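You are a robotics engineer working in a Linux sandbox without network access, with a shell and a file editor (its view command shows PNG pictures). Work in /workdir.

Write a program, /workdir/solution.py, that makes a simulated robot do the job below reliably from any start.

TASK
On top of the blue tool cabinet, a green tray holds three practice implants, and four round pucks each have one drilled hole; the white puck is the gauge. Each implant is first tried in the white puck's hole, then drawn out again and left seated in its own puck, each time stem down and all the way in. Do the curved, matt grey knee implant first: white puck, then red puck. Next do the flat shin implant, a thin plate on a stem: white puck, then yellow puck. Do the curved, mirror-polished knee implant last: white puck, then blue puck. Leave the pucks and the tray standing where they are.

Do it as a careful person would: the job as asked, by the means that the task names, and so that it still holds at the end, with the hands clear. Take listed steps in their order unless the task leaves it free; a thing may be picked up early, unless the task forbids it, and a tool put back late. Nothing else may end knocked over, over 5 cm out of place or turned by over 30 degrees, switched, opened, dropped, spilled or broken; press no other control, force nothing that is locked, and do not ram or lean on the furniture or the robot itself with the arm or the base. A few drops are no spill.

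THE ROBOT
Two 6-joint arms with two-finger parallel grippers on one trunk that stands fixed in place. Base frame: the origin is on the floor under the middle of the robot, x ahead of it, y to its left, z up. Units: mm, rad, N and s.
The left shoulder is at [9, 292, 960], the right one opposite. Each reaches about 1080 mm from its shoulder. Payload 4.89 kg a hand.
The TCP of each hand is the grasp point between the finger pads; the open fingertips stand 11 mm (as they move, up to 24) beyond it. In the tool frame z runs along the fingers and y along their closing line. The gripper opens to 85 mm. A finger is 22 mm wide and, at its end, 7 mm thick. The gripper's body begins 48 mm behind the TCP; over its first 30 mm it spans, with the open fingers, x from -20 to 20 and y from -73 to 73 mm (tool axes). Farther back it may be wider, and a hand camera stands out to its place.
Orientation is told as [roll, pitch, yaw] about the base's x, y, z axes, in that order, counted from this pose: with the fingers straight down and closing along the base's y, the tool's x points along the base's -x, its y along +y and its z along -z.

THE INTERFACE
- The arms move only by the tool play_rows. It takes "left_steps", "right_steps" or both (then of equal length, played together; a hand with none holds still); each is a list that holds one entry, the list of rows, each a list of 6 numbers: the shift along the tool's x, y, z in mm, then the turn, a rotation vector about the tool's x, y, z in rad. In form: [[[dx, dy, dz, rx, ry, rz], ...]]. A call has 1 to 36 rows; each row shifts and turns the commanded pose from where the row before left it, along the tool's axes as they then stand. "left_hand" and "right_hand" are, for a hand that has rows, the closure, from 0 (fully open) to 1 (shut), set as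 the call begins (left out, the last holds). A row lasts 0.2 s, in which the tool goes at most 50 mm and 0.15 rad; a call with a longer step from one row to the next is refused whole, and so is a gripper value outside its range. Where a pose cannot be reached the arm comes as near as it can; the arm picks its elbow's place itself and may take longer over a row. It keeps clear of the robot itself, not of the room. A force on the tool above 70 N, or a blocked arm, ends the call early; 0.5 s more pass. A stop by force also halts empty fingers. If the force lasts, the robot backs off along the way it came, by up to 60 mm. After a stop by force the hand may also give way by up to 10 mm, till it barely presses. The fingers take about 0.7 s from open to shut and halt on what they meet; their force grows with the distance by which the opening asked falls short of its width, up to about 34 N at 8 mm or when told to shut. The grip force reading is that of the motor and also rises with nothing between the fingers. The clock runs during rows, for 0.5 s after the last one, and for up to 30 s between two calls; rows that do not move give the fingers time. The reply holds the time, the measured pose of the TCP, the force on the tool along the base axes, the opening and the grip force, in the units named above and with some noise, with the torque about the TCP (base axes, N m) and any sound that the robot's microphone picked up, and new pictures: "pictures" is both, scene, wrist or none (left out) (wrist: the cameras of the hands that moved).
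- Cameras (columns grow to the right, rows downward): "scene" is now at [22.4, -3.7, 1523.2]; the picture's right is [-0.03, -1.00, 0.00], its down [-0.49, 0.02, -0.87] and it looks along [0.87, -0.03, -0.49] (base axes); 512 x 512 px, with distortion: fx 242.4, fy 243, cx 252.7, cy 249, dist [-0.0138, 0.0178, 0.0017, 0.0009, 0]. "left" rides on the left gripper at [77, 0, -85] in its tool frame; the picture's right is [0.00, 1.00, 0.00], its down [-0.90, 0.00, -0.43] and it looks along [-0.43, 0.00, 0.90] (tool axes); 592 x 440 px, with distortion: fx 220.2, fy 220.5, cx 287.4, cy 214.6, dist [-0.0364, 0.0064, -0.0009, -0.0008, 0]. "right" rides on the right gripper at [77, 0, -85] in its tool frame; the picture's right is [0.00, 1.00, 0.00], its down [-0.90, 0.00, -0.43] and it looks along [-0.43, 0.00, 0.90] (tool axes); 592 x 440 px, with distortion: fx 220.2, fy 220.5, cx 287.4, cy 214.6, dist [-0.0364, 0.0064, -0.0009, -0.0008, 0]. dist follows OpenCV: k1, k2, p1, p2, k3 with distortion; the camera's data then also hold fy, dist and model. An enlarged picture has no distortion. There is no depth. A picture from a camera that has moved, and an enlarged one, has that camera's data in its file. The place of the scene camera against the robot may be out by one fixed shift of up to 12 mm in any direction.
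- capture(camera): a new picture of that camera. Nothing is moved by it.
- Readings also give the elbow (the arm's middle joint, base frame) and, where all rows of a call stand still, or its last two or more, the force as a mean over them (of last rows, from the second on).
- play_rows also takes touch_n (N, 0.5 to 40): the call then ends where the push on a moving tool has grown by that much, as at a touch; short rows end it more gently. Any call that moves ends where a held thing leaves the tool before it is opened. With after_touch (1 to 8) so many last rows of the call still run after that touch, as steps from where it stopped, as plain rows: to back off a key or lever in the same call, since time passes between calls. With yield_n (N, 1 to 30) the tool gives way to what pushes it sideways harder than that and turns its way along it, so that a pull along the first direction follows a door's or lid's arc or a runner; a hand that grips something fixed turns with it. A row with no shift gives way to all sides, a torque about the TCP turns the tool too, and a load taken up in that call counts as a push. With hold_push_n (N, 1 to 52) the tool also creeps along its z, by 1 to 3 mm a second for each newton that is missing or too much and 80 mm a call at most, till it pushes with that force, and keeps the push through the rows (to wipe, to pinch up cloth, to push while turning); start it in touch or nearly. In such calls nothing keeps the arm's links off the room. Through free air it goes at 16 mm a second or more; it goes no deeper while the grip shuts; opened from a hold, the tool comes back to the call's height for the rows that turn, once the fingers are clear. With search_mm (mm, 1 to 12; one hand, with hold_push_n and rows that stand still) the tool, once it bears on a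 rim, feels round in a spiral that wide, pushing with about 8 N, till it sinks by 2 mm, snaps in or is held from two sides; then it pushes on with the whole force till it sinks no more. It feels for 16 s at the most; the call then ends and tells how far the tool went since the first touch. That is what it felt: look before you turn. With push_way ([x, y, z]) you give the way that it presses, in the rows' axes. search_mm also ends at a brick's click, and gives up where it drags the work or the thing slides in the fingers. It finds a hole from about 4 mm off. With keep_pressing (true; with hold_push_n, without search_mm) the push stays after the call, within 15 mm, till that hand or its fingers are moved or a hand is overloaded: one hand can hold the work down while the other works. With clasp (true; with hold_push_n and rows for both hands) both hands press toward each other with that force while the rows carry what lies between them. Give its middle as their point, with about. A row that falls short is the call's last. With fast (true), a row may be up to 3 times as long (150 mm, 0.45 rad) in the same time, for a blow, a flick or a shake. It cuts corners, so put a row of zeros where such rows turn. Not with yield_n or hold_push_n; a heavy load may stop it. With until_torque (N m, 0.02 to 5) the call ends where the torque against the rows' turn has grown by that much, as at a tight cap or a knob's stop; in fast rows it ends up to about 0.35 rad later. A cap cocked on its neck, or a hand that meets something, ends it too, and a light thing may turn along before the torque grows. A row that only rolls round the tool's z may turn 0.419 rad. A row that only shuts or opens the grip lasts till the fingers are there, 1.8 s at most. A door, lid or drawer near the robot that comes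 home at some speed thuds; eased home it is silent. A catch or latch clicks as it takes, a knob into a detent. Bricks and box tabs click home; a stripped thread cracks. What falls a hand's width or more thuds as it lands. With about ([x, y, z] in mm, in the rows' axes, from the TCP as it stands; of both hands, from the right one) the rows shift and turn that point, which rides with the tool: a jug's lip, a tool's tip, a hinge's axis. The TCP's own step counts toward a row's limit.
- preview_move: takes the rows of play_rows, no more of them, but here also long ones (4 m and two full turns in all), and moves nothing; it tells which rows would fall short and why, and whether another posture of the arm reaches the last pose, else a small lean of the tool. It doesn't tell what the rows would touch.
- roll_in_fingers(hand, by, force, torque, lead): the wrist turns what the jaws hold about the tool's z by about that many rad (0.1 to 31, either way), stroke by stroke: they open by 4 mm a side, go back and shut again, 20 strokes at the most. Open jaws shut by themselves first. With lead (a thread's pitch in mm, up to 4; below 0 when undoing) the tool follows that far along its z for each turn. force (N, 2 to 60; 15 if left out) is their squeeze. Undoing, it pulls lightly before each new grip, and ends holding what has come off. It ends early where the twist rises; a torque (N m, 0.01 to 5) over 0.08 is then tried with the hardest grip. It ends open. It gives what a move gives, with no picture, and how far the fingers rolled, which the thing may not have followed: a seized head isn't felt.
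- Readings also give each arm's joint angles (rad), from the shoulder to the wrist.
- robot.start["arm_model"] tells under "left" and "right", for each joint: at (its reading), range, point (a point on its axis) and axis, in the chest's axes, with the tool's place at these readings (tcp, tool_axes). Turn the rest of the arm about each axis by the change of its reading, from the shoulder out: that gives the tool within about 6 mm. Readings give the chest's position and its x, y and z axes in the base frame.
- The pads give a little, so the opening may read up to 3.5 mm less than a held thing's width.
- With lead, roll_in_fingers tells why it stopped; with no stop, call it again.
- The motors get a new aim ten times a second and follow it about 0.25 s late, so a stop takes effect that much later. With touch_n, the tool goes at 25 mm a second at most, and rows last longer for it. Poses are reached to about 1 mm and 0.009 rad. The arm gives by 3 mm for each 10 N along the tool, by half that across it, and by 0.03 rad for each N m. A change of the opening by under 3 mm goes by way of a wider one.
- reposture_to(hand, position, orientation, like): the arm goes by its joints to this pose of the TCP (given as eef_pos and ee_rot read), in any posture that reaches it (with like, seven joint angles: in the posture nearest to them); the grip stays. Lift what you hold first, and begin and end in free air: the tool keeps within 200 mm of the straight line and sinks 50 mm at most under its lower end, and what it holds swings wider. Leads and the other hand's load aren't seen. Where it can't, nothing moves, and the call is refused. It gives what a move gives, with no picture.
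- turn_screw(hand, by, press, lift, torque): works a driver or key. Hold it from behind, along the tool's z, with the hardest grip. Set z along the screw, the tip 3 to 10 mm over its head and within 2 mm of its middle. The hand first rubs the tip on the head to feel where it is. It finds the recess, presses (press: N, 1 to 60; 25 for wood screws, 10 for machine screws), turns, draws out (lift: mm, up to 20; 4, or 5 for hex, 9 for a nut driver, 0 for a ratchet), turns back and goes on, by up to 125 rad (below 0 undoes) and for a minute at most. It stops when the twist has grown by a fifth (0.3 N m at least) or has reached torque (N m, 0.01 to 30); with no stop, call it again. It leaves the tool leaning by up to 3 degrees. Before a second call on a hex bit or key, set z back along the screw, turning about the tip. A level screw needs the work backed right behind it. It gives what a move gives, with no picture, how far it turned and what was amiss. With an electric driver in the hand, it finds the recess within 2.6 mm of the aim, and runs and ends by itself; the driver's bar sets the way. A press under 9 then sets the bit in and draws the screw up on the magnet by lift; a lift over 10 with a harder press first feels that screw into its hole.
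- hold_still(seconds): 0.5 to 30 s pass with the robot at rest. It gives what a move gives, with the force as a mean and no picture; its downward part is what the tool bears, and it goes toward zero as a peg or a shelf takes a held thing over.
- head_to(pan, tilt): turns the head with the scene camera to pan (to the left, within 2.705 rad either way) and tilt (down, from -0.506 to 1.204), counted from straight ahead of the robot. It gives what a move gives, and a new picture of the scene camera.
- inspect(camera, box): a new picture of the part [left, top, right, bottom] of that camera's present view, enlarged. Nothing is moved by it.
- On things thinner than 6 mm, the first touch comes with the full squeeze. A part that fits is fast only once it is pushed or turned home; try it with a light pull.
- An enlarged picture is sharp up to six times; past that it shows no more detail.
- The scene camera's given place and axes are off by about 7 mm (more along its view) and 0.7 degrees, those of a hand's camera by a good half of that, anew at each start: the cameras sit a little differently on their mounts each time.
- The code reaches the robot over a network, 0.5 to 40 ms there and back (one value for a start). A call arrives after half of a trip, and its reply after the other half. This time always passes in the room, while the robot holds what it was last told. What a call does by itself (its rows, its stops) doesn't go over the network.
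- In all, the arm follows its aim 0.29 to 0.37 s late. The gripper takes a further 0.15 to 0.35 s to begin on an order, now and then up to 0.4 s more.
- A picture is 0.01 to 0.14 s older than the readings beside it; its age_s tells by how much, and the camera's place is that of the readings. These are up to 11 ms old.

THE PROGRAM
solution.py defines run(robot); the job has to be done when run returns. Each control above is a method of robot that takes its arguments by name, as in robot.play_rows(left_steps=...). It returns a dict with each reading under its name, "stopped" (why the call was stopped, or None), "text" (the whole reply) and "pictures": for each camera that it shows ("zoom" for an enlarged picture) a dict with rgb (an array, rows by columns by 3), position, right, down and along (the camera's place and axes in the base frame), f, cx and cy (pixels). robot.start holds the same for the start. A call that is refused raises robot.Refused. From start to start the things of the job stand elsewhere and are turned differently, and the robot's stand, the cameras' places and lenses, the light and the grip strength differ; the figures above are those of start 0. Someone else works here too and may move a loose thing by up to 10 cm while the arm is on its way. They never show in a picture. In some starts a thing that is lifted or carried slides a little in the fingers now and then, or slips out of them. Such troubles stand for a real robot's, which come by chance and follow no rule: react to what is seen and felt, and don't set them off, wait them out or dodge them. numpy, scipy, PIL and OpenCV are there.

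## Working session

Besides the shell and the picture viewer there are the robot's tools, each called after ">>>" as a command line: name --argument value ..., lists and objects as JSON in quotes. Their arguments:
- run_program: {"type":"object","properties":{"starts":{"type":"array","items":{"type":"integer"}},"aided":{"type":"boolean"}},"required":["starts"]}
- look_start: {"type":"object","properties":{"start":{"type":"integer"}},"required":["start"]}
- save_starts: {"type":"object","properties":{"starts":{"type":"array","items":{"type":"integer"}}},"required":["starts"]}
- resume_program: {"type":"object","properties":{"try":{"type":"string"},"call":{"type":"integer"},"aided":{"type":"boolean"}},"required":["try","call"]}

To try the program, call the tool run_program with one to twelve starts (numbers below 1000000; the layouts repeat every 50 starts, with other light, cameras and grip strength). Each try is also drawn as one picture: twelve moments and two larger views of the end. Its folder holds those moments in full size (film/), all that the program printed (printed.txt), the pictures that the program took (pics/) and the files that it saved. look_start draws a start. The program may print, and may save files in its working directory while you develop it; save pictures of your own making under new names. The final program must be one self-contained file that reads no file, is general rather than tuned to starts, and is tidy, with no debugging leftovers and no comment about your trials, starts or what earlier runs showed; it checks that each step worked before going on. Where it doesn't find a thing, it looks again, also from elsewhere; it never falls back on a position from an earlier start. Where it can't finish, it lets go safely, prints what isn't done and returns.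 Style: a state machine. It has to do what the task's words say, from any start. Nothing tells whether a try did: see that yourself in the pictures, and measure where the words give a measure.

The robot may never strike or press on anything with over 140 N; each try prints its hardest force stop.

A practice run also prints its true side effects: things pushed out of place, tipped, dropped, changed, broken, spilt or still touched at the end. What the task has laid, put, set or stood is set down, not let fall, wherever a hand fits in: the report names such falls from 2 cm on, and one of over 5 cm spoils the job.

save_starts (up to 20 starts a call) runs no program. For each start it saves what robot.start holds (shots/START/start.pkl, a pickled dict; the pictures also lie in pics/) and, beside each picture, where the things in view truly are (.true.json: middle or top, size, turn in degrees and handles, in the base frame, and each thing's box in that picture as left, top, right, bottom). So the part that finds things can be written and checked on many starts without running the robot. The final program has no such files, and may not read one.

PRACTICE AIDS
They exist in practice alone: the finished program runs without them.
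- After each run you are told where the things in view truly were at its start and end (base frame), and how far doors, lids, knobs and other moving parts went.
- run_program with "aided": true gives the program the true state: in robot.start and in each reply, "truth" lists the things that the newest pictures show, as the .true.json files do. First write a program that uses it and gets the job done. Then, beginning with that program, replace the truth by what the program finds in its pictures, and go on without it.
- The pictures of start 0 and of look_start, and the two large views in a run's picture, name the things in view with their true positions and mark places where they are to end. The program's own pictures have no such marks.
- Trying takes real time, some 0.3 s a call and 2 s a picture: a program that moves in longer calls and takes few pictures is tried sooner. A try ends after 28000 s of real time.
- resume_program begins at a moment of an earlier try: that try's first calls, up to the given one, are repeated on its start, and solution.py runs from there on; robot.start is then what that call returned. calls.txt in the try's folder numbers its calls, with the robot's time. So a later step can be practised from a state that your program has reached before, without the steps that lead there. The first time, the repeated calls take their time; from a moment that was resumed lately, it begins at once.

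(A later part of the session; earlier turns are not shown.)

View /workdir/pics/m0.png

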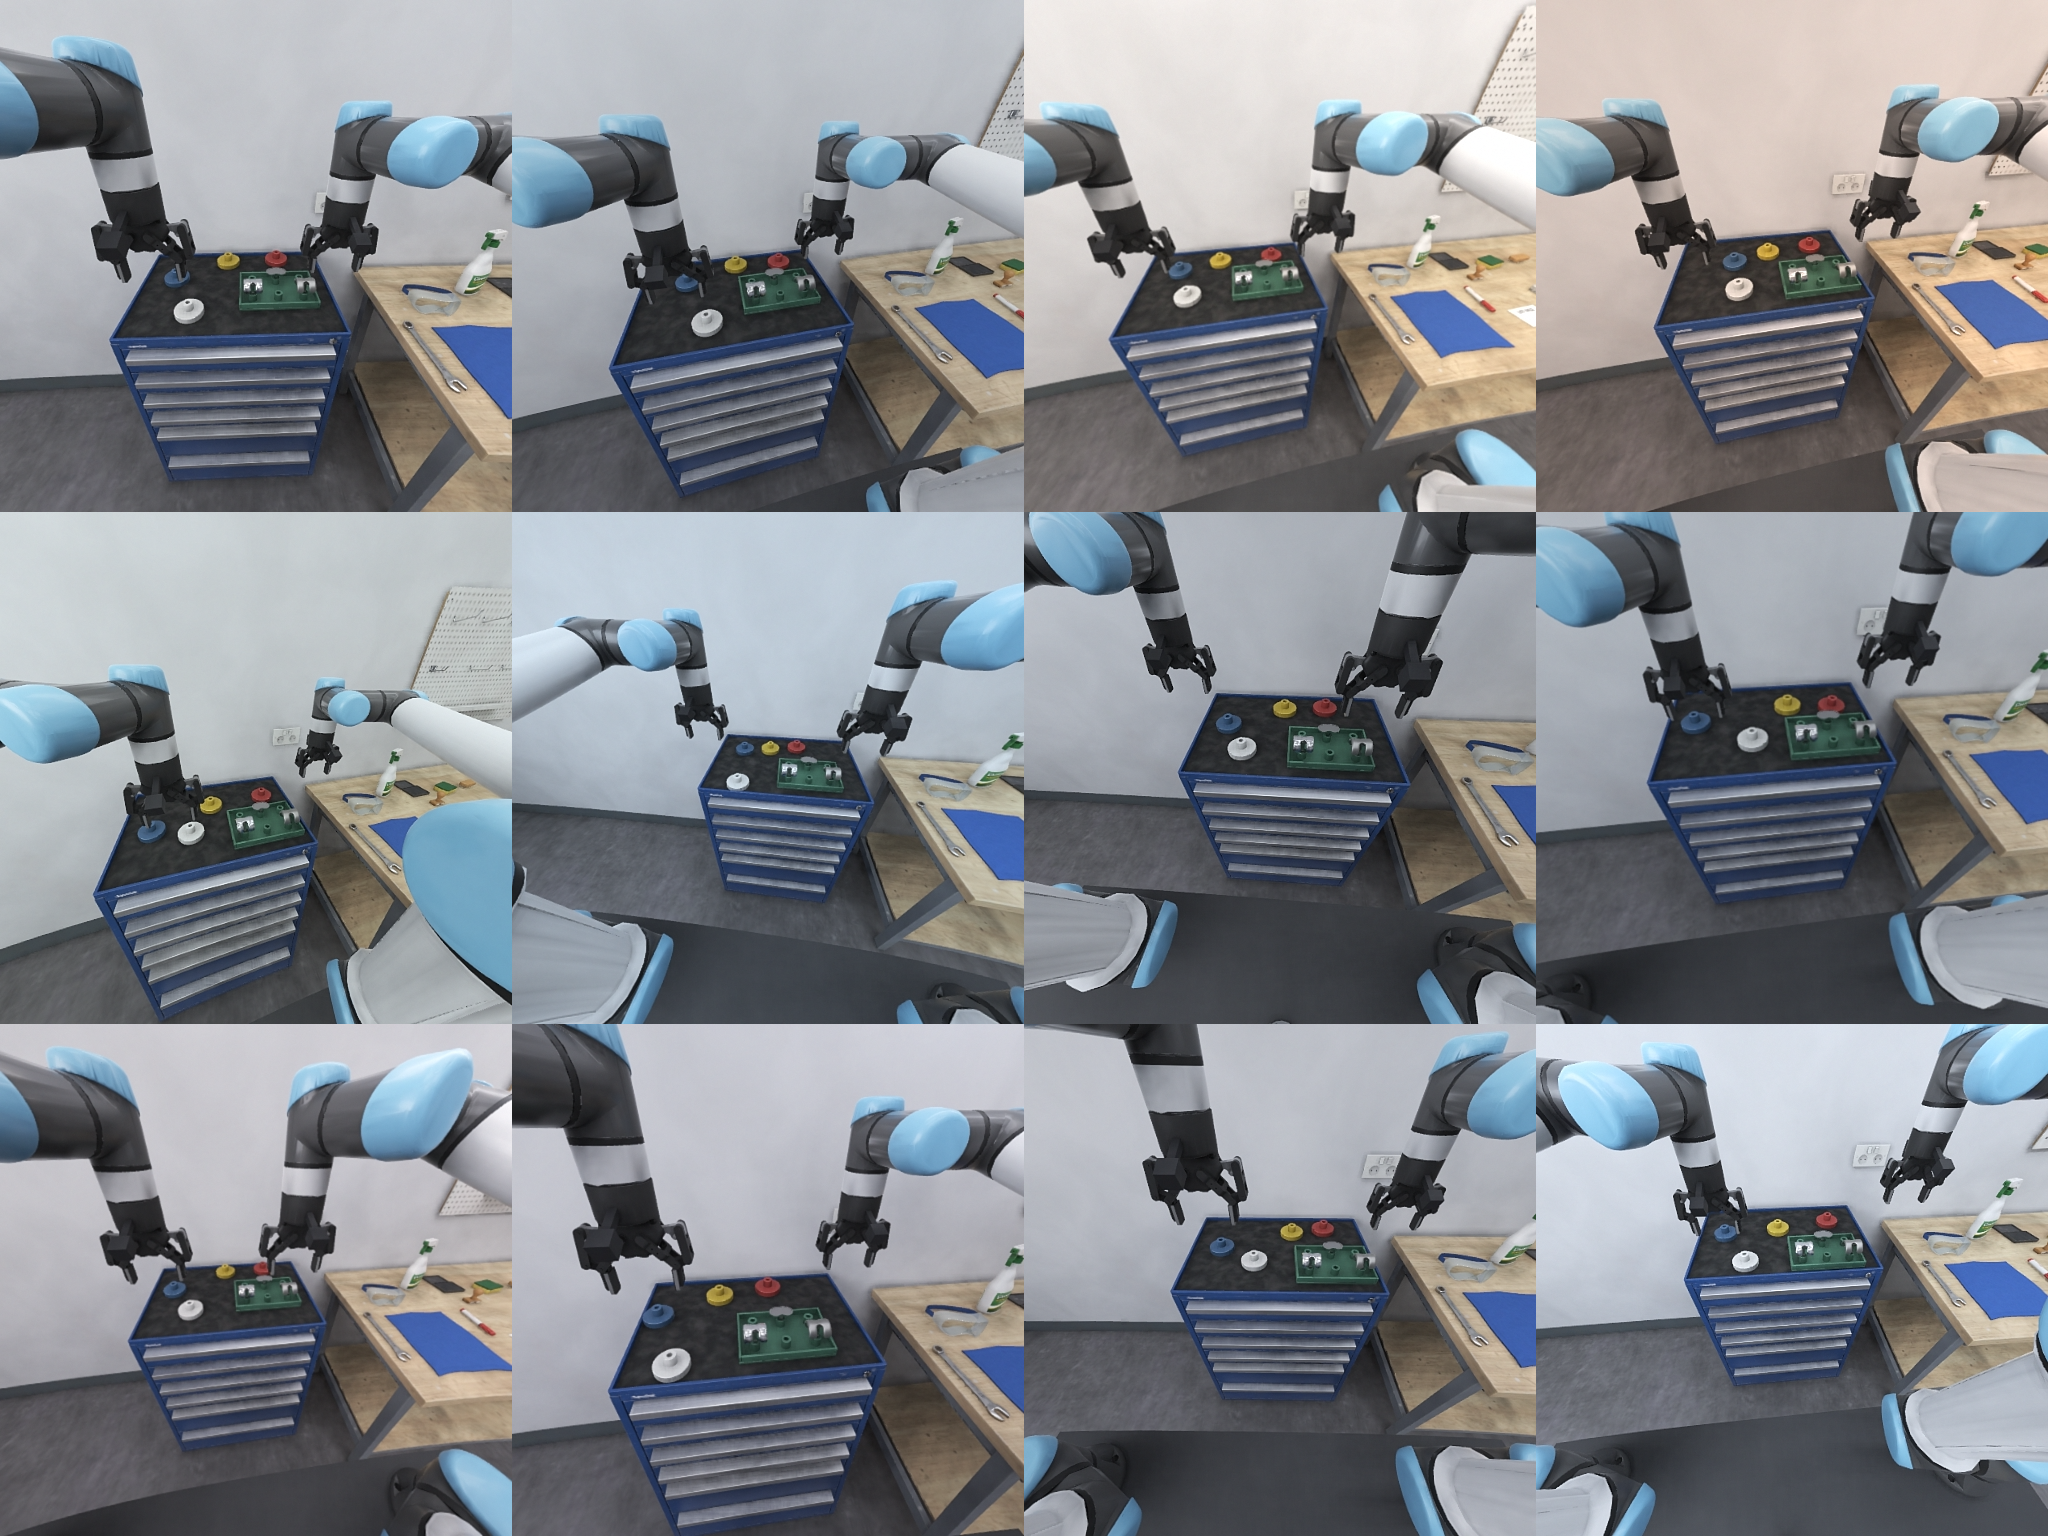

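```bash
cd /workdir; cat > tab.py <<'E'
import json,pickle,sys
for s in range(30):
    T={}
    for c in ['scene','left','right']:
        for t in json.load(open(f'shots/{s}/pics/000_{c}.true.json'))['things']:
            if 'size' not in t: print('   ??',t); continue
            T[t['name']]=t
    d=pickle.load(open(f'shots/{s}/start.pkl','rb'))
    print(s, d['left_eef_pos'], d['right_eef_pos'], d['chest position'], d['head pan, tilt'])
    print('    ',' | '.join(f"{n[:8]} {[int(v) for v in t.get('centre',t.get('top'))]} {t['yaw']:.0f}" for n,t in T.items()))
    print('      ', set((n[:8],tuple(t['size'])) for n,t in T.items()) if s in (0,5,11,17) else '')
E
python3 tab.py | cut -c1-420
```

```text
0 [353.3, 160.5, 1280.8] [438.5, -181.6, 1230.7] [-0.1, -0.2, 960.0] [-0.035, 0.508]
     matt kne [639, -185, 1007] 90 | white pu [589, 188, 980] -174 | red puck [881, -120, 980] 90 | flat shi [725, -100, 994] 90 | yellow p [871, 80, 980] 90 | polished [639, -15, 1007] 90 | blue puc [764, 267, 980] -153 | socket t [681, -100, 977] 90 | carrier  [589, 188, 983] -174
       {('yellow p', (14.0, 14.0)), ('flat shi', (70.0, 43.0, 52.0)), ('socket t', (260.0, 175.0, 34.0)), ('matt kne', (60.0, 57.0, 78.0)), ('polished', (60.0, 57.0, 78.0)), ('carrier ', (92.0, 92.0, 46.0)), ('red puck', (14.0, 14.0)), ('white pu', (14.0, 14.0)), ('blue puc', (14.0, 14.0))}
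   ?? {'name': 'top tool cabinet drawer', 'centre': [560.0, -50.0, 863.0], 'handles': [[400.0, -50.0, 912.0]], 'moves': 'slides', 'axis': [-1.0, 0.0, 0.0], 'now': 0.0, 'shut_open': [0.0, 375.0], 'box': [112, 334, 333, 398]}
   ?? {'name': 'top tool cabinet drawer', 'centre': [560.0, -50.0, 863.0], 'handles': [[400.0, -50.0, 912.0]], 'moves': 'slides', 'axis': [-1.0, 0.0, 0.0], 'now': 0.0, 'shut_open': [0.0, 375.0], 'box': [46, 167, 393, 190]}
   ?? {'name': 'top tool cabinet drawer', 'centre': [560.0, -50.0, 863.0], 'handles': [[400.0, -50.0, 912.0]], 'moves': 'slides', 'axis': [-1.0, 0.0, 0.0], 'now': 0.0, 'shut_open': [0.0, 375.0], 'box': [233, 95, 594, 126]}
1 [381.3, 71.4, 1220.8] [487.3, -276.9, 1208.1] [-0.1, 0.1, 960.2] [-0.208, 0.539]
     matt kne [593, -285, 1007] 90 | white pu [533, 46, 980] -146 | red puck [808, -251, 980] -151 | flat shi [679, -200, 994] 90 | yellow p [823, -70, 980] -7 | polished [593, -115, 1007] 90 | blue puc [747, 118, 980] 29 | socket t [635, -200, 977] 90 | carrier  [747, 118, 983] 29
       
   ?? {'name': 'top tool cabinet drawer', 'centre': [610.0, 50.0, 863.0], 'handles': [[450.0, 50.0, 912.0]], 'moves': 'slides', 'axis': [-1.0, 0.0, 0.0], 'now': 0.0, 'shut_open': [0.0, 375.0], 'box': [98, 317, 296, 366]}
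   ?? {'name': 'top tool cabinet drawer', 'centre': [610.0, 50.0, 863.0], 'handles': [[450.0, 50.0, 912.0]], 'moves': 'slides', 'axis': [-1.0, 0.0, 0.0], 'now': 0.0, 'shut_open': [0.0, 375.0], 'box': [46, 164, 375, 186]}
   ?? {'name': 'top tool cabinet drawer', 'centre': [610.0, 50.0, 863.0], 'handles': [[450.0, 50.0, 912.0]], 'moves': 'slides', 'axis': [-1.0, 0.0, 0.0], 'now': 0.0, 'shut_open': [0.0, 375.0], 'box': [257, 166, 571, 189]}
2 [431.5, 196.9, 1238.3] [426.2, -207.0, 1249.1] [0.1, 0.0, 960.0] [-0.169, 0.555]
     matt kne [629, -185, 1007] 90 | white pu [628, 191, 980] -9 | red puck [838, -149, 980] -21 | flat shi [715, -100, 994] 90 | yellow p [834, 82, 980] -6 | polished [629, -15, 1007] 90 | blue puc [790, 245, 980] 127 | carrier  [790, 245, 983] 127 | socket t [671, -100, 977] 90
       
   ?? {'name': 'top tool cabinet drawer', 'centre': [610.0, -50.0, 863.0], 'handles': [[450.0, -50.0, 912.0]], 'moves': 'slides', 'axis': [-1.0, 0.0, 0.0], 'now': 0.0, 'shut_open': [0.0, 375.0], 'box': [131, 307, 330, 355]}
   ?? {'name': 'top tool cabinet drawer', 'centre': [610.0, -50.0, 863.0], 'handles': [[450.0, -50.0, 912.0]], 'moves': 'slides', 'axis': [-1.0, 0.0, 0.0], 'now': 0.0, 'shut_open': [0.0, 375.0], 'box': [9, 152, 360, 178]}
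   ?? {'name': 'top tool cabinet drawer', 'centre': [610.0, -50.0, 863.0], 'handles': [[450.0, -50.0, 912.0]], 'moves': 'slides', 'axis': [-1.0, 0.0, 0.0], 'now': 0.0, 'shut_open': [0.0, 375.0], 'box': [261, 147, 595, 173]}
3 [454.0, 136.7, 1210.7] [459.1, -321.4, 1229.6] [-0.1, 0.1, 959.8] [-0.162, 0.583]
     matt kne [578, -317, 1007] 90 | white pu [600, 48, 980] 90 | red puck [820, -252, 980] 90 | flat shi [664, -232, 994] 90 | yellow p [802, -69, 980] -122 | polished [578, -147, 1007] 90 | blue puc [757, 67, 980] -88 | carrier  [820, -252, 983] 90 | socket t [620, -232, 977] 90
       
   ?? {'name': 'top tool cabinet drawer', 'centre': [560.0, -50.0, 863.0], 'handles': [[400.0, -50.0, 912.0]], 'moves': 'slides', 'axis': [-1.0, 0.0, 0.0], 'now': 0.0, 'shut_open': [0.0, 375.0], 'box': [107, 340, 311, 410]}
   ?? {'name': 'top tool cabinet drawer', 'centre': [560.0, -50.0, 863.0], 'handles': [[400.0, -50.0, 912.0]], 'moves': 'slides', 'axis': [-1.0, 0.0, 0.0], 'now': 0.0, 'shut_open': [0.0, 375.0], 'box': [64, 163, 408, 187]}
   ?? {'name': 'top tool cabinet drawer', 'centre': [560.0, -50.0, 863.0], 'handles': [[400.0, -50.0, 912.0]], 'moves': 'slides', 'axis': [-1.0, 0.0, 0.0], 'now': 0.0, 'shut_open': [0.0, 375.0], 'box': [326, 56, 594, 89]}
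4 [385.0, 48.4, 1224.4] [533.7, -395.3, 1194.3] [0.1, -0.0, 960.2] [-0.255, 0.476]
     matt kne [528, -317, 1007] 90 | white pu [588, 39, 980] 101 | red puck [739, -275, 980] -1 | flat shi [614, -232, 994] 90 | yellow p [726, -43, 980] 76 | polished [528, -147, 1007] 90 | blue puc [631, 178, 980] 10 | socket t [570, -232, 977] 90 | carrier  [726, -43, 983] 76 | big span [430, -640, 885] -178
       
5 [502.6, 248.2, 1231.5] [435.1, -188.0, 1256.6] [-0.1, -0.0, 960.1] [0.096, 0.62]
     matt kne [628, -191, 1007] 90 | white pu [587, 186, 980] 1 | red puck [890, -61, 980] -145 | flat shi [714, -106, 994] 90 | yellow p [860, 74, 980] 90 | polished [628, -21, 1007] 90 | blue puc [840, 205, 980] -165 | carrier  [840, 205, 983] -165 | socket t [670, -106, 977] 90
       {('yellow p', (14.0, 14.0)), ('flat shi', (70.0, 43.0, 52.0)), ('socket t', (260.0, 175.0, 34.0)), ('matt kne', (60.0, 57.0, 78.0)), ('polished', (60.0, 57.0, 78.0)), ('carrier ', (92.0, 92.0, 46.0)), ('red puck', (14.0, 14.0)), ('white pu', (14.0, 14.0)), ('blue puc', (14.0, 14.0))}
   ?? {'name': 'top tool cabinet drawer', 'centre': [560.0, 0.0, 863.0], 'handles': [[400.0, 0.0, 912.0]], 'moves': 'slides', 'axis': [-1.0, 0.0, 0.0], 'now': 0.0, 'shut_open': [0.0, 375.0], 'box': [165, 269, 372, 299]}
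   ?? {'name': 'top tool cabinet drawer', 'centre': [560.0, 0.0, 863.0], 'handles': [[400.0, 0.0, 912.0]], 'moves': 'slides', 'axis': [-1.0, 0.0, 0.0], 'now': 0.0, 'shut_open': [0.0, 375.0], 'box': [-22, 91, 321, 121]}
   ?? {'name': 'top tool cabinet drawer', 'centre': [560.0, 0.0, 863.0], 'handles': [[400.0, 0.0, 912.0]], 'moves': 'slides', 'axis': [-1.0, 0.0, 0.0], 'now': 0.0, 'shut_open': [0.0, 375.0], 'box': [195, 168, 507, 190]}
6 [497.1, 259.2, 1213.4] [364.3, -133.6, 1256.1] [-0.0, 0.2, 960.3] [0.066, 0.819]
     matt kne [528, -201, 1007] 90 | white pu [550, 164, 980] 90 | red puck [803, -124, 980] -43 | flat shi [614, -116, 994] 90 | yellow p [787, 34, 980] 77 | polished [528, -31, 1007] 90 | blue puc [677, 235, 980] 23 | carrier  [787, 34, 983] 77 | socket t [570, -116, 977] 90
       
   ?? {'name': 'top tool cabinet drawer', 'centre': [610.0, -50.0, 863.0], 'handles': [[450.0, -50.0, 912.0]], 'moves': 'slides', 'axis': [-1.0, 0.0, 0.0], 'now': 0.0, 'shut_open': [0.0, 375.0], 'box': [125, 261, 349, 302]}
   ?? {'name': 'top tool cabinet drawer', 'centre': [610.0, -50.0, 863.0], 'handles': [[450.0, -50.0, 912.0]], 'moves': 'slides', 'axis': [-1.0, 0.0, 0.0], 'now': 0.0, 'shut_open': [0.0, 375.0], 'box': [13, 152, 381, 180]}
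   ?? {'name': 'top tool cabinet drawer', 'centre': [610.0, -50.0, 863.0], 'handles': [[450.0, -50.0, 912.0]], 'moves': 'slides', 'axis': [-1.0, 0.0, 0.0], 'now': 0.0, 'shut_open': [0.0, 375.0], 'box': [247, 136, 595, 162]}
7 [461.8, 108.0, 1191.7] [480.4, -289.3, 1228.9] [-0.1, 0.0, 960.1] [-0.126, 0.77]
     matt kne [578, -311, 1007] 90 | white pu [627, 11, 980] 120 | red puck [778, -269, 980] -168 | flat shi [664, -226, 994] 90 | yellow p [798, -115, 980] 51 | polished [578, -141, 1007] 90 | blue puc [730, 193, 980] -74 | carrier  [798, -115, 983] 51 | socket t [620, -226, 977] 90
       
8 [363.4, 135.2, 1288.5] [360.5, -143.0, 1290.8] [-0.1, -0.0, 959.9] [-0.115, 0.578]
     matt kne [635, -235, 1007] 90 | white pu [611, 154, 980] -141 | red puck [877, -170, 980] 90 | flat shi [721, -150, 994] 90 | yellow p [870, 19, 980] -86 | polished [635, -65, 1007] 90 | blue puc [747, 241, 980] -97 | carrier  [611, 154, 983] -141
       
   ?? {'name': 'top tool cabinet drawer', 'centre': [560.0, -50.0, 863.0], 'handles': [[400.0, -50.0, 912.0]], 'moves': 'slides', 'axis': [-1.0, 0.0, 0.0], 'now': 0.0, 'shut_open': [0.0, 375.0], 'box': [111, 351, 362, 403]}
   ?? {'name': 'top tool cabinet drawer', 'centre': [560.0, -50.0, 863.0], 'handles': [[400.0, -50.0, 912.0]], 'moves': 'slides', 'axis': [-1.0, 0.0, 0.0], 'now': 0.0, 'shut_open': [0.0, 375.0], 'box': [71, 164, 357, 183]}
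   ?? {'name': 'top tool cabinet drawer', 'centre': [560.0, -50.0, 863.0], 'handles': [[400.0, -50.0, 912.0]], 'moves': 'slides', 'axis': [-1.0, 0.0, 0.0], 'now': 0.0, 'shut_open': [0.0, 375.0], 'box': [228, 102, 587, 129]}
9 [369.8, 117.1, 1292.2] [495.8, -261.5, 1238.9] [-0.2, -0.0, 960.0] [-0.119, 0.538]
     matt kne [528, -228, 1007] 90 | white pu [494, 157, 980] -168 | red puck [814, -130, 980] -81 | flat shi [614, -143, 994] 90 | yellow p [781, 44, 980] 105 | polished [528, -58, 1007] 90 | blue puc [691, 233, 980] 117 | socket t [570, -143, 977] 90 | carrier  [814, -130, 983] -81
       
10 [366.0, 127.8, 1292.3] [491.2, -270.1, 1207.4] [-0.1, 0.1, 960.0] [0.021, 0.756]
     matt kne [578, -271, 1007] 90 | white pu [635, 90, 980] 81 | red puck [848, -183, 980] 31 | flat shi [664, -186, 994] 90 | yellow p [819, -50, 980] 11 | polished [578, -101, 1007] 90 | blue puc [713, 220, 980] -89 | socket t [620, -186, 977] 90 | carrier  [848, -183, 983] 31
       
   ?? {'name': 'top tool cabinet drawer', 'centre': [660.0, -50.0, 863.0], 'handles': [[500.0, -50.0, 912.0]], 'moves': 'slides', 'axis': [-1.0, 0.0, 0.0], 'now': 0.0, 'shut_open': [0.0, 375.0], 'box': [158, 252, 338, 282]}
   ?? {'name': 'top tool cabinet drawer', 'centre': [660.0, -50.0, 863.0], 'handles': [[500.0, -50.0, 912.0]], 'moves': 'slides', 'axis': [-1.0, 0.0, 0.0], 'now': 0.0, 'shut_open': [0.0, 375.0], 'box': [24, 180, 370, 204]}
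   ?? {'name': 'top tool cabinet drawer', 'centre': [660.0, -50.0, 863.0], 'handles': [[500.0, -50.0, 912.0]], 'moves': 'slides', 'axis': [-1.0, 0.0, 0.0], 'now': 0.0, 'shut_open': [0.0, 375.0], 'box': [281, 145, 595, 171]}
11 [459.6, 117.0, 1203.6] [515.7, -354.3, 1236.5] [0.1, 0.1, 960.1] [-0.087, 0.775]
     matt kne [598, -285, 1007] 90 | white pu [609, 90, 980] 139 | red puck [852, -255, 980] -28 | flat shi [684, -200, 994] 90 | yellow p [811, -36, 980] 132 | polished [598, -115, 1007] 90 | blue puc [790, 180, 980] 90 | carrier  [811, -36, 983] 132 | socket t [640, -200, 977] 90
       {('yellow p', (14.0, 14.0)), ('flat shi', (70.0, 43.0, 52.0)), ('socket t', (260.0, 175.0, 34.0)), ('matt kne', (60.0, 57.0, 78.0)), ('polished', (60.0, 57.0, 78.0)), ('carrier ', (92.0, 92.0, 46.0)), ('red puck', (14.0, 14.0)), ('white pu', (14.0, 14.0)), ('blue puc', (14.0, 14.0))}
   ?? {'name': 'top tool cabinet drawer', 'centre': [560.0, 0.0, 863.0], 'handles': [[400.0, 0.0, 912.0]], 'moves': 'slides', 'axis': [-1.0, 0.0, 0.0], 'now': 0.0, 'shut_open': [0.0, 375.0], 'box': [89, 290, 317, 351]}
   ?? {'name': 'socket switch', 'centre': [886.0, -385.0, 1217.0], 'handles': [[883.0, -385.0, 1210.0]], 'moves': 'turns', 'axis': [0.0, -1.0, 0.0], 'pivot': [887.0, -385.0, 1217.0], 'now': -7.0, 'shut_open': [-7.0, 7.0], 'box': [296, 137, 300, 145]}
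   ?? {'name': 'second socket switch', 'centre': [886.0, -415.0, 1217.0], 'handles': [[885.0, -415.0, 1209.0]], 'moves': 'turns', 'axis': [0.0, -1.0, 0.0], 'pivot': [887.0, -415.0, 1217.0], 'now': 7.0, 'shut_open': [-7.0, 7.0], 'box': [303, 137, 308, 144]}
   ?? {'name': 'top tool cabinet drawer', 'centre': [560.0, 0.0, 863.0], 'handles': [[400.0, 0.0, 912.0]], 'moves': 'slides', 'axis': [-1.0, 0.0, 0.0], 'now': 0.0, 'shut_open': [0.0, 375.0], 'box': [23, 118, 448, 147]}
   ?? {'name': 'socket switch', 'centre': [886.0, -385.0, 1217.0], 'handles': [[883.0, -385.0, 1210.0]], 'moves': 'turns', 'axis': [0.0, -1.0, 0.0], 'pivot': [887.0, -385.0, 1217.0], 'now': -7.0, 'shut_open': [-7.0, 7.0]}
   ?? {'name': 'second socket switch', 'centre': [886.0, -415.0, 1217.0], 'handles': [[885.0, -415.0, 1209.0]], 'moves': 'turns', 'axis': [0.0, -1.0, 0.0], 'pivot': [887.0, -415.0, 1217.0], 'now': 7.0, 'shut_open': [-7.0, 7.0]}
   ?? {'name': 'top tool cabinet drawer', 'centre': [560.0, 0.0, 863.0], 'handles': [[400.0, 0.0, 912.0]], 'moves': 'slides', 'axis': [-1.0, 0.0, 0.0], 'now': 0.0, 'shut_open': [0.0, 375.0], 'box': [295, 99, 594, 128]}
   ?? {'name': 'socket switch', 'centre': [886.0, -385.0, 1217.0], 'handles': [[883.0, -385.0, 1210.0]], 'moves': 'turns', 'axis': [0.0, -1.0, 0.0], 'pivot': [887.0, -385.0, 1217.0], 'now': -7.0, 'shut_open': [-7.0, 7.0]}
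   ?? {'name': 'second socket switch', 'centre': [886.0, -415.0, 1217.0], 'handles': [[885.0, -415.0, 1209.0]], 'moves': 'turns', 'axis': [0.0, -1.0, 0.0], 'pivot': [887.0, -415.0, 1217.0], 'now': 7.0, 'shut_open': [-7.0, 7.0]}
12 [466.5, 86.2, 1171.2] [491.9, -333.4, 1222.6] [0.0, -0.1, 960.1] [-0.211, 0.714]
     matt kne [528, -267, 1007] 90 | white pu [578, 88, 980] 175 | red puck [778, -226, 980] -14 | flat shi [614, -182, 994] 90 | yellow p [773, -33, 980] -23 | polished [528, -97, 1007] 90 | blue puc [711, 145, 980] 101 | carrier  [778, -226, 983] -14 | socket t [570, -182, 977] 90 | big span [430, -590, 885] -178
       
   ?? {'name': 'top tool cabinet drawer', 'centre': [610.0, 0.0, 863.0], 'handles': [[450.0, 0.0, 912.0]], 'moves': 'slides', 'axis': [-1.0, 0.0, 0.0], 'now': 0.0, 'shut_open': [0.0, 375.0], 'box': [117, 351, 357, 389]}
   ?? {'name': 'top tool cabinet drawer', 'centre': [610.0, 0.0, 863.0], 'handles': [[450.0, 0.0, 912.0]], 'moves': 'slides', 'axis': [-1.0, 0.0, 0.0], 'now': 0.0, 'shut_open': [0.0, 375.0], 'box': [25, 165, 348, 188]}
   ?? {'name': 'top tool cabinet drawer', 'centre': [610.0, 0.0, 863.0], 'handles': [[450.0, 0.0, 912.0]], 'moves': 'slides', 'axis': [-1.0, 0.0, 0.0], 'now': 0.0, 'shut_open': [0.0, 375.0], 'box': [233, 120, 595, 148]}
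13 [431.3, 197.5, 1244.1] [510.2, -232.6, 1206.5] [-0.0, -0.1, 959.9] [-0.058, 0.517]
     matt kne [548, -235, 1007] 90 | white pu [591, 125, 980] -107 | red puck [798, -140, 980] 121 | flat shi [634, -150, 994] 90 | yellow p [762, 37, 980] -44 | polished [548, -65, 1007] 90 | blue puc [665, 258, 980] -72 | socket t [590, -150, 977] 90 | carrier  [762, 37, 983] -44
       
14 [373.0, 106.2, 1294.5] [410.6, -237.2, 1274.6] [0.2, -0.0, 960.0] [-0.209, 0.749]
     matt kne [595, -285, 1007] 90 | white pu [594, 109, 980] -59 | red puck [837, -220, 980] 90 | flat shi [681, -200, 994] 90 | yellow p [823, -32, 980] 24 | polished [595, -115, 1007] 90 | blue puc [794, 137, 980] -94 | socket t [637, -200, 977] 90 | carrier  [594, 109, 983] -59
       
   ?? {'name': 'top tool cabinet drawer', 'centre': [560.0, 0.0, 863.0], 'handles': [[400.0, 0.0, 912.0]], 'moves': 'slides', 'axis': [-1.0, 0.0, 0.0], 'now': 0.0, 'shut_open': [0.0, 375.0], 'box': [98, 339, 333, 395]}
   ?? {'name': 'socket switch', 'centre': [886.0, -385.0, 1217.0], 'handles': [[883.0, -385.0, 1210.0]], 'moves': 'turns', 'axis': [0.0, -1.0, 0.0], 'pivot': [887.0, -385.0, 1217.0], 'now': -7.0, 'shut_open': [-7.0, 7.0], 'box': [309, 188, 314, 193]}
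   ?? {'name': 'top tool cabinet drawer', 'centre': [560.0, 0.0, 863.0], 'handles': [[400.0, 0.0, 912.0]], 'moves': 'slides', 'axis': [-1.0, 0.0, 0.0], 'now': 0.0, 'shut_open': [0.0, 375.0], 'box': [33, 127, 389, 151]}
   ?? {'name': 'socket switch', 'centre': [886.0, -385.0, 1217.0], 'handles': [[883.0, -385.0, 1210.0]], 'moves': 'turns', 'axis': [0.0, -1.0, 0.0], 'pivot': [887.0, -385.0, 1217.0], 'now': -7.0, 'shut_open': [-7.0, 7.0]}
   ?? {'name': 'top tool cabinet drawer', 'centre': [560.0, 0.0, 863.0], 'handles': [[400.0, 0.0, 912.0]], 'moves': 'slides', 'axis': [-1.0, 0.0, 0.0], 'now': 0.0, 'shut_open': [0.0, 375.0], 'box': [260, 93, 594, 124]}
   ?? {'name': 'socket switch', 'centre': [886.0, -385.0, 1217.0], 'handles': [[883.0, -385.0, 1210.0]], 'moves': 'turns', 'axis': [0.0, -1.0, 0.0], 'pivot': [887.0, -385.0, 1217.0], 'now': -7.0, 'shut_open': [-7.0, 7.0]}
15 [453.6, 138.3, 1226.3] [492.2, -267.6, 1199.9] [-0.0, 0.1, 959.9] [-0.155, 0.553]
     matt kne [564, -235, 1007] 90 | white pu [586, 130, 980] 90 | red puck [799, -195, 980] 112 | flat shi [650, -150, 994] 90 | yellow p [796, 30, 980] 90 | polished [564, -65, 1007] 90 | blue puc [772, 157, 980] 88 | socket t [606, -150, 977] 90 | carrier  [796, 30, 983] 90
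       
   ?? {'name': 'top tool cabinet drawer', 'centre': [560.0, -50.0, 863.0], 'handles': [[400.0, -50.0, 912.0]], 'moves': 'slides', 'axis': [-1.0, 0.0, 0.0], 'now': 0.0, 'shut_open': [0.0, 375.0], 'box': [132, 348, 379, 391]}
   ?? {'name': 'top tool cabinet drawer', 'centre': [560.0, -50.0, 863.0], 'handles': [[400.0, -50.0, 912.0]], 'moves': 'slides', 'axis': [-1.0, 0.0, 0.0], 'now': 0.0, 'shut_open': [0.0, 375.0], 'box': [80, 162, 371, 184]}
   ?? {'name': 'top tool cabinet drawer', 'centre': [560.0, -50.0, 863.0], 'handles': [[400.0, -50.0, 912.0]], 'moves': 'slides', 'axis': [-1.0, 0.0, 0.0], 'now': 0.0, 'shut_open': [0.0, 375.0], 'box': [247, 65, 594, 95]}
16 [377.3, 89.6, 1283.7] [528.9, -284.6, 1204.3] [-0.2, -0.1, 960.0] [-0.077, 0.564]
     matt kne [528, -241, 1007] 90 | white pu [584, 138, 980] 8 | red puck [783, -213, 980] -142 | flat shi [614, -156, 994] 90 | yellow p [775, -23, 980] -150 | polished [528, -71, 1007] 90 | blue puc [729, 161, 980] -24 | socket t [570, -156, 977] 90 | carrier  [775, -23, 983] -150
       
17 [366.8, 126.1, 1300.5] [483.0, -284.9, 1230.0] [-0.0, -0.1, 960.1] [-0.037, 0.855]
     matt kne [539, -235, 1007] 90 | white pu [599, 133, 980] -34 | red puck [795, -202, 980] 40 | flat shi [625, -150, 994] 90 | yellow p [786, -38, 980] 96 | polished [539, -65, 1007] 90 | blue puc [729, 251, 980] 92 | socket t [581, -150, 977] 90 | carrier  [795, -202, 983] 40
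       {('yellow p', (14.0, 14.0)), ('flat shi', (70.0, 43.0, 52.0)), ('socket t', (260.0, 175.0, 34.0)), ('matt kne', (60.0, 57.0, 78.0)), ('polished', (60.0, 57.0, 78.0)), ('carrier ', (92.0, 92.0, 46.0)), ('red puck', (14.0, 14.0)), ('white pu', (14.0, 14.0)), ('blue puc', (14.0, 14.0))}
18 [358.6, 147.3, 1276.4] [440.8, -175.7, 1243.2] [0.1, -0.0, 960.0] [0.099, 0.658]
     matt kne [555, -235, 1007] 90 | white pu [548, 102, 980] -16 | red puck [805, -182, 980] -136 | flat shi [641, -150, 994] 90 | yellow p [798, -33, 980] -26 | polished [555, -65, 1007] 90 | blue puc [762, 217, 980] -90 | socket t [597, -150, 977] 90 | carrier  [548, 102, 983] -16
       
19 [377.3, 90.0, 1234.6] [351.4, -164.6, 1290.5] [-0.1, 0.0, 960.0] [-0.15, 0.599]
     matt kne [628, -279, 1007] 90 | white pu [684, 108, 980] -115 | red puck [858, -238, 980] 98 | flat shi [714, -194, 994] 90 | yellow p [860, -14, 980] 90 | polished [628, -109, 1007] 90 | blue puc [782, 278, 980] 49 | carrier  [684, 108, 983] -115
       
   ?? {'name': 'top tool cabinet drawer', 'centre': [560.0, 0.0, 863.0], 'handles': [[400.0, 0.0, 912.0]], 'moves': 'slides', 'axis': [-1.0, 0.0, 0.0], 'now': 0.0, 'shut_open': [0.0, 375.0], 'box': [108, 297, 339, 339]}
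   ?? {'name': 'top tool cabinet drawer', 'centre': [560.0, 0.0, 863.0], 'handles': [[400.0, 0.0, 912.0]], 'moves': 'slides', 'axis': [-1.0, 0.0, 0.0], 'now': 0.0, 'shut_open': [0.0, 375.0], 'box': [32, 126, 385, 151]}
   ?? {'name': 'top tool cabinet drawer', 'centre': [560.0, 0.0, 863.0], 'handles': [[400.0, 0.0, 912.0]], 'moves': 'slides', 'axis': [-1.0, 0.0, 0.0], 'now': 0.0, 'shut_open': [0.0, 375.0], 'box': [227, 76, 594, 105]}
20 [450.8, 147.4, 1230.6] [522.3, -203.6, 1209.1] [0.0, -0.0, 960.3] [-0.12, 0.721]
     matt kne [491, -235, 1007] 90 | white pu [537, 146, 980] -169 | red puck [754, -160, 980] -101 | flat shi [577, -150, 994] 90 | yellow p [722, 18, 980] -20 | polished [491, -65, 1007] 90 | blue puc [683, 186, 980] -69 | socket t [533, -150, 977] 90 | carrier  [722, 18, 983] -20
       
   ?? {'name': 'top tool cabinet drawer', 'centre': [610.0, 0.0, 863.0], 'handles': [[450.0, 0.0, 912.0]], 'moves': 'slides', 'axis': [-1.0, 0.0, 0.0], 'now': 0.0, 'shut_open': [0.0, 375.0], 'box': [142, 336, 343, 364]}
   ?? {'name': 'top tool cabinet drawer', 'centre': [610.0, 0.0, 863.0], 'handles': [[450.0, 0.0, 912.0]], 'moves': 'slides', 'axis': [-1.0, 0.0, 0.0], 'now': 0.0, 'shut_open': [0.0, 375.0], 'box': [25, 153, 385, 180]}
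   ?? {'name': 'top tool cabinet drawer', 'centre': [610.0, 0.0, 863.0], 'handles': [[450.0, 0.0, 912.0]], 'moves': 'slides', 'axis': [-1.0, 0.0, 0.0], 'now': 0.0, 'shut_open': [0.0, 375.0], 'box': [269, 132, 595, 158]}
21 [448.0, 154.5, 1206.9] [486.2, -278.6, 1233.3] [-0.2, -0.0, 959.9] [-0.054, 0.522]
     matt kne [621, -235, 1007] 90 | white pu [586, 144, 980] 171 | red puck [855, -189, 980] -102 | flat shi [707, -150, 994] 90 | yellow p [855, -48, 980] 103 | polished [621, -65, 1007] 90 | blue puc [832, 231, 980] -111 | carrier  [586, 144, 983] 171 | socket t [663, -150, 977] 90
       
22 [372.8, 106.6, 1263.8] [502.3, -248.7, 1226.2] [-0.1, 0.0, 960.0] [-0.166, 0.675]
     matt kne [578, -278, 1007] 90 | white pu [580, 87, 980] -135 | red puck [824, -254, 980] -26 | flat shi [664, -193, 994] 90 | yellow p [819, -62, 980] -22 | polished [578, -108, 1007] 90 | blue puc [750, 145, 980] -63 | socket t [620, -193, 977] 90 | carrier  [819, -62, 983] -22
       
   ?? {'name': 'top tool cabinet drawer', 'centre': [610.0, 0.0, 863.0], 'handles': [[450.0, 0.0, 912.0]], 'moves': 'slides', 'axis': [-1.0, 0.0, 0.0], 'now': 0.0, 'shut_open': [0.0, 375.0], 'box': [182, 354, 373, 391]}
   ?? {'name': 'top tool cabinet drawer', 'centre': [610.0, 0.0, 863.0], 'handles': [[450.0, 0.0, 912.0]], 'moves': 'slides', 'axis': [-1.0, 0.0, 0.0], 'now': 0.0, 'shut_open': [0.0, 375.0], 'box': [24, 160, 395, 185]}
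   ?? {'name': 'top tool cabinet drawer', 'centre': [610.0, 0.0, 863.0], 'handles': [[450.0, 0.0, 912.0]], 'moves': 'slides', 'axis': [-1.0, 0.0, 0.0], 'now': 0.0, 'shut_open': [0.0, 375.0], 'box': [216, 157, 545, 181]}
23 [452.7, 141.8, 1193.3] [438.9, -180.1, 1241.5] [0.0, 0.1, 959.9] [0.096, 0.408]
     matt kne [645, -235, 1007] 90 | white pu [643, 134, 980] 75 | red puck [885, -203, 980] -43 | flat shi [731, -150, 994] 90 | yellow p [881, -6, 980] -97 | polished [645, -65, 1007] 90 | blue puc [857, 253, 980] 13 | carrier  [643, 134, 983] 75 | socket t [687, -150, 977] 90
       
24 [415.4, 228.7, 1265.0] [443.6, -167.4, 1243.6] [0.1, -0.1, 960.0] [-0.058, 0.738]
     matt kne [550, -185, 1007] 90 | white pu [540, 207, 980] 110 | red puck [849, -126, 980] -120 | flat shi [636, -100, 994] 90 | yellow p [764, 105, 980] -174 | polished [550, -15, 1007] 90 | blue puc [673, 305, 980] -83 | carrier  [673, 305, 983] -83 | socket t [592, -100, 977] 90
       
25 [372.5, 109.4, 1269.2] [465.2, -312.5, 1259.3] [0.2, -0.2, 959.9] [-0.065, 0.468]
     matt kne [578, -318, 1007] 90 | white pu [608, 80, 980] -39 | red puck [839, -198, 980] -2 | flat shi [664, -233, 994] 90 | yellow p [810, -53, 980] 90 | polished [578, -148, 1007] 90 | blue puc [767, 117, 980] 39 | socket t [620, -233, 977] 90 | carrier  [608, 80, 983] -39
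       
   ?? {'name': 'socket switch', 'centre': [936.0, -385.0, 1217.0], 'handles': [[933.0, -385.0, 1210.0]], 'moves': 'turns', 'axis': [0.0, -1.0, 0.0], 'pivot': [937.0, -385.0, 1217.0], 'now': -7.0, 'shut_open': [-7.0, 7.0], 'box': [320, 113, 325, 120]}
   ?? {'name': 'top tool cabinet drawer', 'centre': [610.0, 0.0, 863.0], 'handles': [[450.0, 0.0, 912.0]], 'moves': 'slides', 'axis': [-1.0, 0.0, 0.0], 'now': 0.0, 'shut_open': [0.0, 375.0], 'box': [108, 270, 334, 316]}
   ?? {'name': 'socket switch', 'centre': [936.0, -385.0, 1217.0], 'handles': [[933.0, -385.0, 1210.0]], 'moves': 'turns', 'axis': [0.0, -1.0, 0.0], 'pivot': [937.0, -385.0, 1217.0], 'now': -7.0, 'shut_open': [-7.0, 7.0]}
   ?? {'name': 'top tool cabinet drawer', 'centre': [610.0, 0.0, 863.0], 'handles': [[450.0, 0.0, 912.0]], 'moves': 'slides', 'axis': [-1.0, 0.0, 0.0], 'now': 0.0, 'shut_open': [0.0, 375.0], 'box': [95, 185, 378, 206]}
   ?? {'name': 'socket switch', 'centre': [936.0, -385.0, 1217.0], 'handles': [[933.0, -385.0, 1210.0]], 'moves': 'turns', 'axis': [0.0, -1.0, 0.0], 'pivot': [937.0, -385.0, 1217.0], 'now': -7.0, 'shut_open': [-7.0, 7.0]}
   ?? {'name': 'top tool cabinet drawer', 'centre': [610.0, 0.0, 863.0], 'handles': [[450.0, 0.0, 912.0]], 'moves': 'slides', 'axis': [-1.0, 0.0, 0.0], 'now': 0.0, 'shut_open': [0.0, 375.0], 'box': [258, 103, 595, 135]}
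26 [371.6, 111.8, 1283.5] [533.0, -275.7, 1196.8] [0.1, 0.1, 959.7] [-0.141, 0.747]
     matt kne [628, -235, 1007] 90 | white pu [549, 136, 980] 72 | red puck [853, -206, 980] -118 | flat shi [714, -150, 994] 90 | yellow p [855, 21, 980] -59 | polished [628, -65, 1007] 90 | blue puc [742, 213, 980] 97 | socket t [670, -150, 977] 90 | carrier  [853, -206, 983] -118 | big span [480, -590, 885] -178
       
   ?? {'name': 'top tool cabinet drawer', 'centre': [560.0, -50.0, 863.0], 'handles': [[400.0, -50.0, 912.0]], 'moves': 'slides', 'axis': [-1.0, 0.0, 0.0], 'now': 0.0, 'shut_open': [0.0, 375.0], 'box': [159, 305, 336, 334]}
   ?? {'name': 'top tool cabinet drawer', 'centre': [560.0, -50.0, 863.0], 'handles': [[400.0, -50.0, 912.0]], 'moves': 'slides', 'axis': [-1.0, 0.0, 0.0], 'now': 0.0, 'shut_open': [0.0, 375.0], 'box': [54, 165, 376, 187]}
   ?? {'name': 'top tool cabinet drawer', 'centre': [560.0, -50.0, 863.0], 'handles': [[400.0, -50.0, 912.0]], 'moves': 'slides', 'axis': [-1.0, 0.0, 0.0], 'now': 0.0, 'shut_open': [0.0, 375.0], 'box': [207, 136, 524, 160]}
27 [377.1, 91.3, 1247.2] [424.1, -211.8, 1270.8] [-0.1, 0.1, 960.1] [-0.079, 0.627]
     matt kne [528, -249, 1007] 90 | white pu [518, 111, 980] -25 | red puck [768, -214, 980] -127 | flat shi [614, -164, 994] 90 | yellow p [755, -6, 980] -24 | polished [528, -79, 1007] 90 | blue puc [710, 179, 980] 3 | carrier  [710, 179, 983] 3 | socket t [570, -164, 977] 90
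       
   ?? {'name': 'socket switch', 'centre': [886.0, -385.0, 1217.0], 'handles': [[883.0, -385.0, 1210.0]], 'moves': 'turns', 'axis': [0.0, -1.0, 0.0], 'pivot': [887.0, -385.0, 1217.0], 'now': -7.0, 'shut_open': [-7.0, 7.0], 'box': [313, 200, 317, 205]}
   ?? {'name': 'top tool cabinet drawer', 'centre': [560.0, 0.0, 863.0], 'handles': [[400.0, 0.0, 912.0]], 'moves': 'slides', 'axis': [-1.0, 0.0, 0.0], 'now': 0.0, 'shut_open': [0.0, 375.0], 'box': [121, 338, 334, 383]}
   ?? {'name': 'socket switch', 'centre': [886.0, -385.0, 1217.0], 'handles': [[883.0, -385.0, 1210.0]], 'moves': 'turns', 'axis': [0.0, -1.0, 0.0], 'pivot': [887.0, -385.0, 1217.0], 'now': -7.0, 'shut_open': [-7.0, 7.0]}
   ?? {'name': 'top tool cabinet drawer', 'centre': [560.0, 0.0, 863.0], 'handles': [[400.0, 0.0, 912.0]], 'moves': 'slides', 'axis': [-1.0, 0.0, 0.0], 'now': 0.0, 'shut_open': [0.0, 375.0], 'box': [75, 165, 412, 188]}
   ?? {'name': 'socket switch', 'centre': [886.0, -385.0, 1217.0], 'handles': [[883.0, -385.0, 1210.0]], 'moves': 'turns', 'axis': [0.0, -1.0, 0.0], 'pivot': [887.0, -385.0, 1217.0], 'now': -7.0, 'shut_open': [-7.0, 7.0]}
   ?? {'name': 'top tool cabinet drawer', 'centre': [560.0, 0.0, 863.0], 'handles': [[400.0, 0.0, 912.0]], 'moves': 'slides', 'axis': [-1.0, 0.0, 0.0], 'now': 0.0, 'shut_open': [0.0, 375.0], 'box': [266, 106, 595, 135]}
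28 [378.6, 85.6, 1227.7] [483.7, -283.2, 1194.9] [-0.2, -0.2, 960.0] [-0.131, 0.536]
     matt kne [496, -235, 1007] 90 | white pu [520, 104, 980] -124 | red puck [738, -170, 980] 90 | flat shi [582, -150, 994] 90 | yellow p [746, -38, 980] 71 | polished [496, -65, 1007] 90 | blue puc [687, 143, 980] 92 | socket t [538, -150, 977] 90 | carrier  [746, -38, 983] 71 | big span [430, -590, 885] -178
       
29 [362.4, 138.6, 1296.7] [413.7, -231.9, 1270.9] [0.0, -0.1, 960.0] [0.028, 0.539]
     matt kne [578, -252, 1007] 90 | white pu [615, 146, 980] 49 | red puck [839, -152, 980] -99 | flat shi [664, -167, 994] 90 | yellow p [810, 13, 980] 90 | polished [578, -82, 1007] 90 | blue puc [755, 228, 980] 75 | socket t [620, -167, 977] 90 | carrier  [615, 146, 983] 49
       
```

```bash
cd /workdir; cat > base.py <<'E'
import numpy as np, cv2, pickle
from scipy.spatial.transform import Rotation as Rot
R0=np.diag([-1.,1,-1])
def rmat(rpy): return Rot.from_euler('xyz',rpy).as_matrix()@R0
class Bot:
    def __init__(s,robot):
        s.r=robot; s.last=robot.start; s.n=0
    def pose(s,h):
        return np.array(s.last[h+'_eef_pos'],float), rmat(s.last[h+'_ee_rot'])
    def rows(s,h,p,R,step=45,ang=0.14,p0=None,Rs=None):
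        if p0 is None: p0,Rs=s.pose(h)
        rv=Rot.from_matrix(Rs.T@R).as_rotvec(); d=np.array(p,float)-p0
        n=max(1,int(np.ceil(max(np.linalg.norm(d)/step,np.linalg.norm(rv)/ang))))
        out=[];Rc=Rs
        for i in range(n):
            out.append(list(Rc.T@d/n)+list(rv/n)); Rc=Rc@Rot.from_rotvec(rv/n).as_matrix()
        return [[float(x) for x in r] for r in out]
    def play(s,h,rows,**k):
        if 'grip' in k: k[h+'_hand']=k.pop('grip')
        s.last=s.r.play_rows(**{h+'_steps':[rows]},**k); return s.last
    def go(s,h,p,R,step=45,still=0,**k):
        rows=s.rows(h,p,R,step)+[[0.]*6]*still
        while len(rows)>36:
            s.play(h,rows[:36]); rows=rows[36:]
        r=s.play(h,rows,**k)
        q,Q=s.pose(h)
        print(f"go {h} t={r['time']:.1f} {np.round(p,1)} err {np.round(q-p,1)} rot {np.round(Rot.from_matrix(Q@R.T).as_rotvec(),3)} F {r[h+'_ft_force']} M {r[h+'_moment']} w {r[h+'_gripper_width']} {r['stopped']}")
        return r
    def save(s,name,pic):
        pickle.dump({'pic':pic,'read':{k:v for k,v in s.last.items() if k not in('pictures','arm_model')}},open(name+'.pkl','wb'))
        cv2.imwrite(name+'.png',pic['rgb'][...,::-1])
def project(c,P):
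    d=np.atleast_2d(P)-c['position']; z=d@c['along']; x=d@c['right']/z; y=d@c['down']/z
    if c.get('dist') is not None:
        k1,k2,p1,p2,k3=c['dist']; r=x*x+y*y; g=1+k1*r+k2*r*r+k3*r**3
        x,y=x*g+2*p1*x*y+p2*(r+2*x*x), y*g+p1*(r+2*y*y)+2*p2*x*y
    return np.stack([c['f']*x+c['cx'],c.get('fy',c['f'])*y+c['cy']],-1)
def zoom(b,h,P,half,name):
    c=b.r.capture(camera=h)['pictures'][h]
    u,v=project(c,P)[0]
    r=b.r.inspect(camera=h,box=[int(u-half),int(v-half),int(u+half),int(v+half)])
    z=r['pictures']['zoom']; b.save(name,z); b.save(name+'_full',c)
    print(name,{k:(v if k!='rgb' else v.shape) for k,v in z.items()})
    return z
def truth(robot):
    return {t['name']:t for t in robot.start['truth']} if isinstance(robot.start['truth'],list) else robot.start['truth']
E
cat > e1.py <<'E'
def run(robot):
    b=Bot(robot)
    print(type(robot.start['truth']), str(robot.start['truth'])[:300])
    matt=np.array([639,-185,1007.]); shin=np.array([725,-100,994.]); pol=np.array([639,-15,1007.]); white=np.array([589,188,990.])
    R=rmat([0,0,0])
    b.go('left',[353,330,1280],R)
    r=b.go('right',[620,-100,1200],R,pictures='both')
    print(r['text'])
    b.save('over',r['pictures']['right'])
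    b.go('right',[620,-185,1110],R)
    zoom(b,'right',matt,60,'matt')
    b.go('right',[700,-100,1100],R)
    zoom(b,'right',shin,60,'shin')
    b.go('right',[620,-15,1110],R)
    zoom(b,'right',pol,60,'pol')
    b.go('right',[589,188,1100],R)
    zoom(b,'right',white,60,'white')
    b.go('right',[589,188,1060],R)
    zoom(b,'right',white+[0,0,16],35,'white2')
    b.go('right',[589,188,1120],R)
    b.go('right',[530,-185,1110],R)
    b.go('right',[530,-185,1060],rmat([0,-0.6,0]))
    zoom(b,'right',matt,60,'matt_side')
    b.go('right',[530,-185,1120],R)
    b.go('right',[640,-290,1120],rmat([0,0,1.57]))
    b.go('right',[640,-290,1070],rmat([0,-0.7,1.57]))
    zoom(b,'right',matt,60,'matt_side2')
    zoom(b,'right',shin,40,'shin_side2')
E
cat base.py e1.py > solution.py
```

```text
(no output)
```

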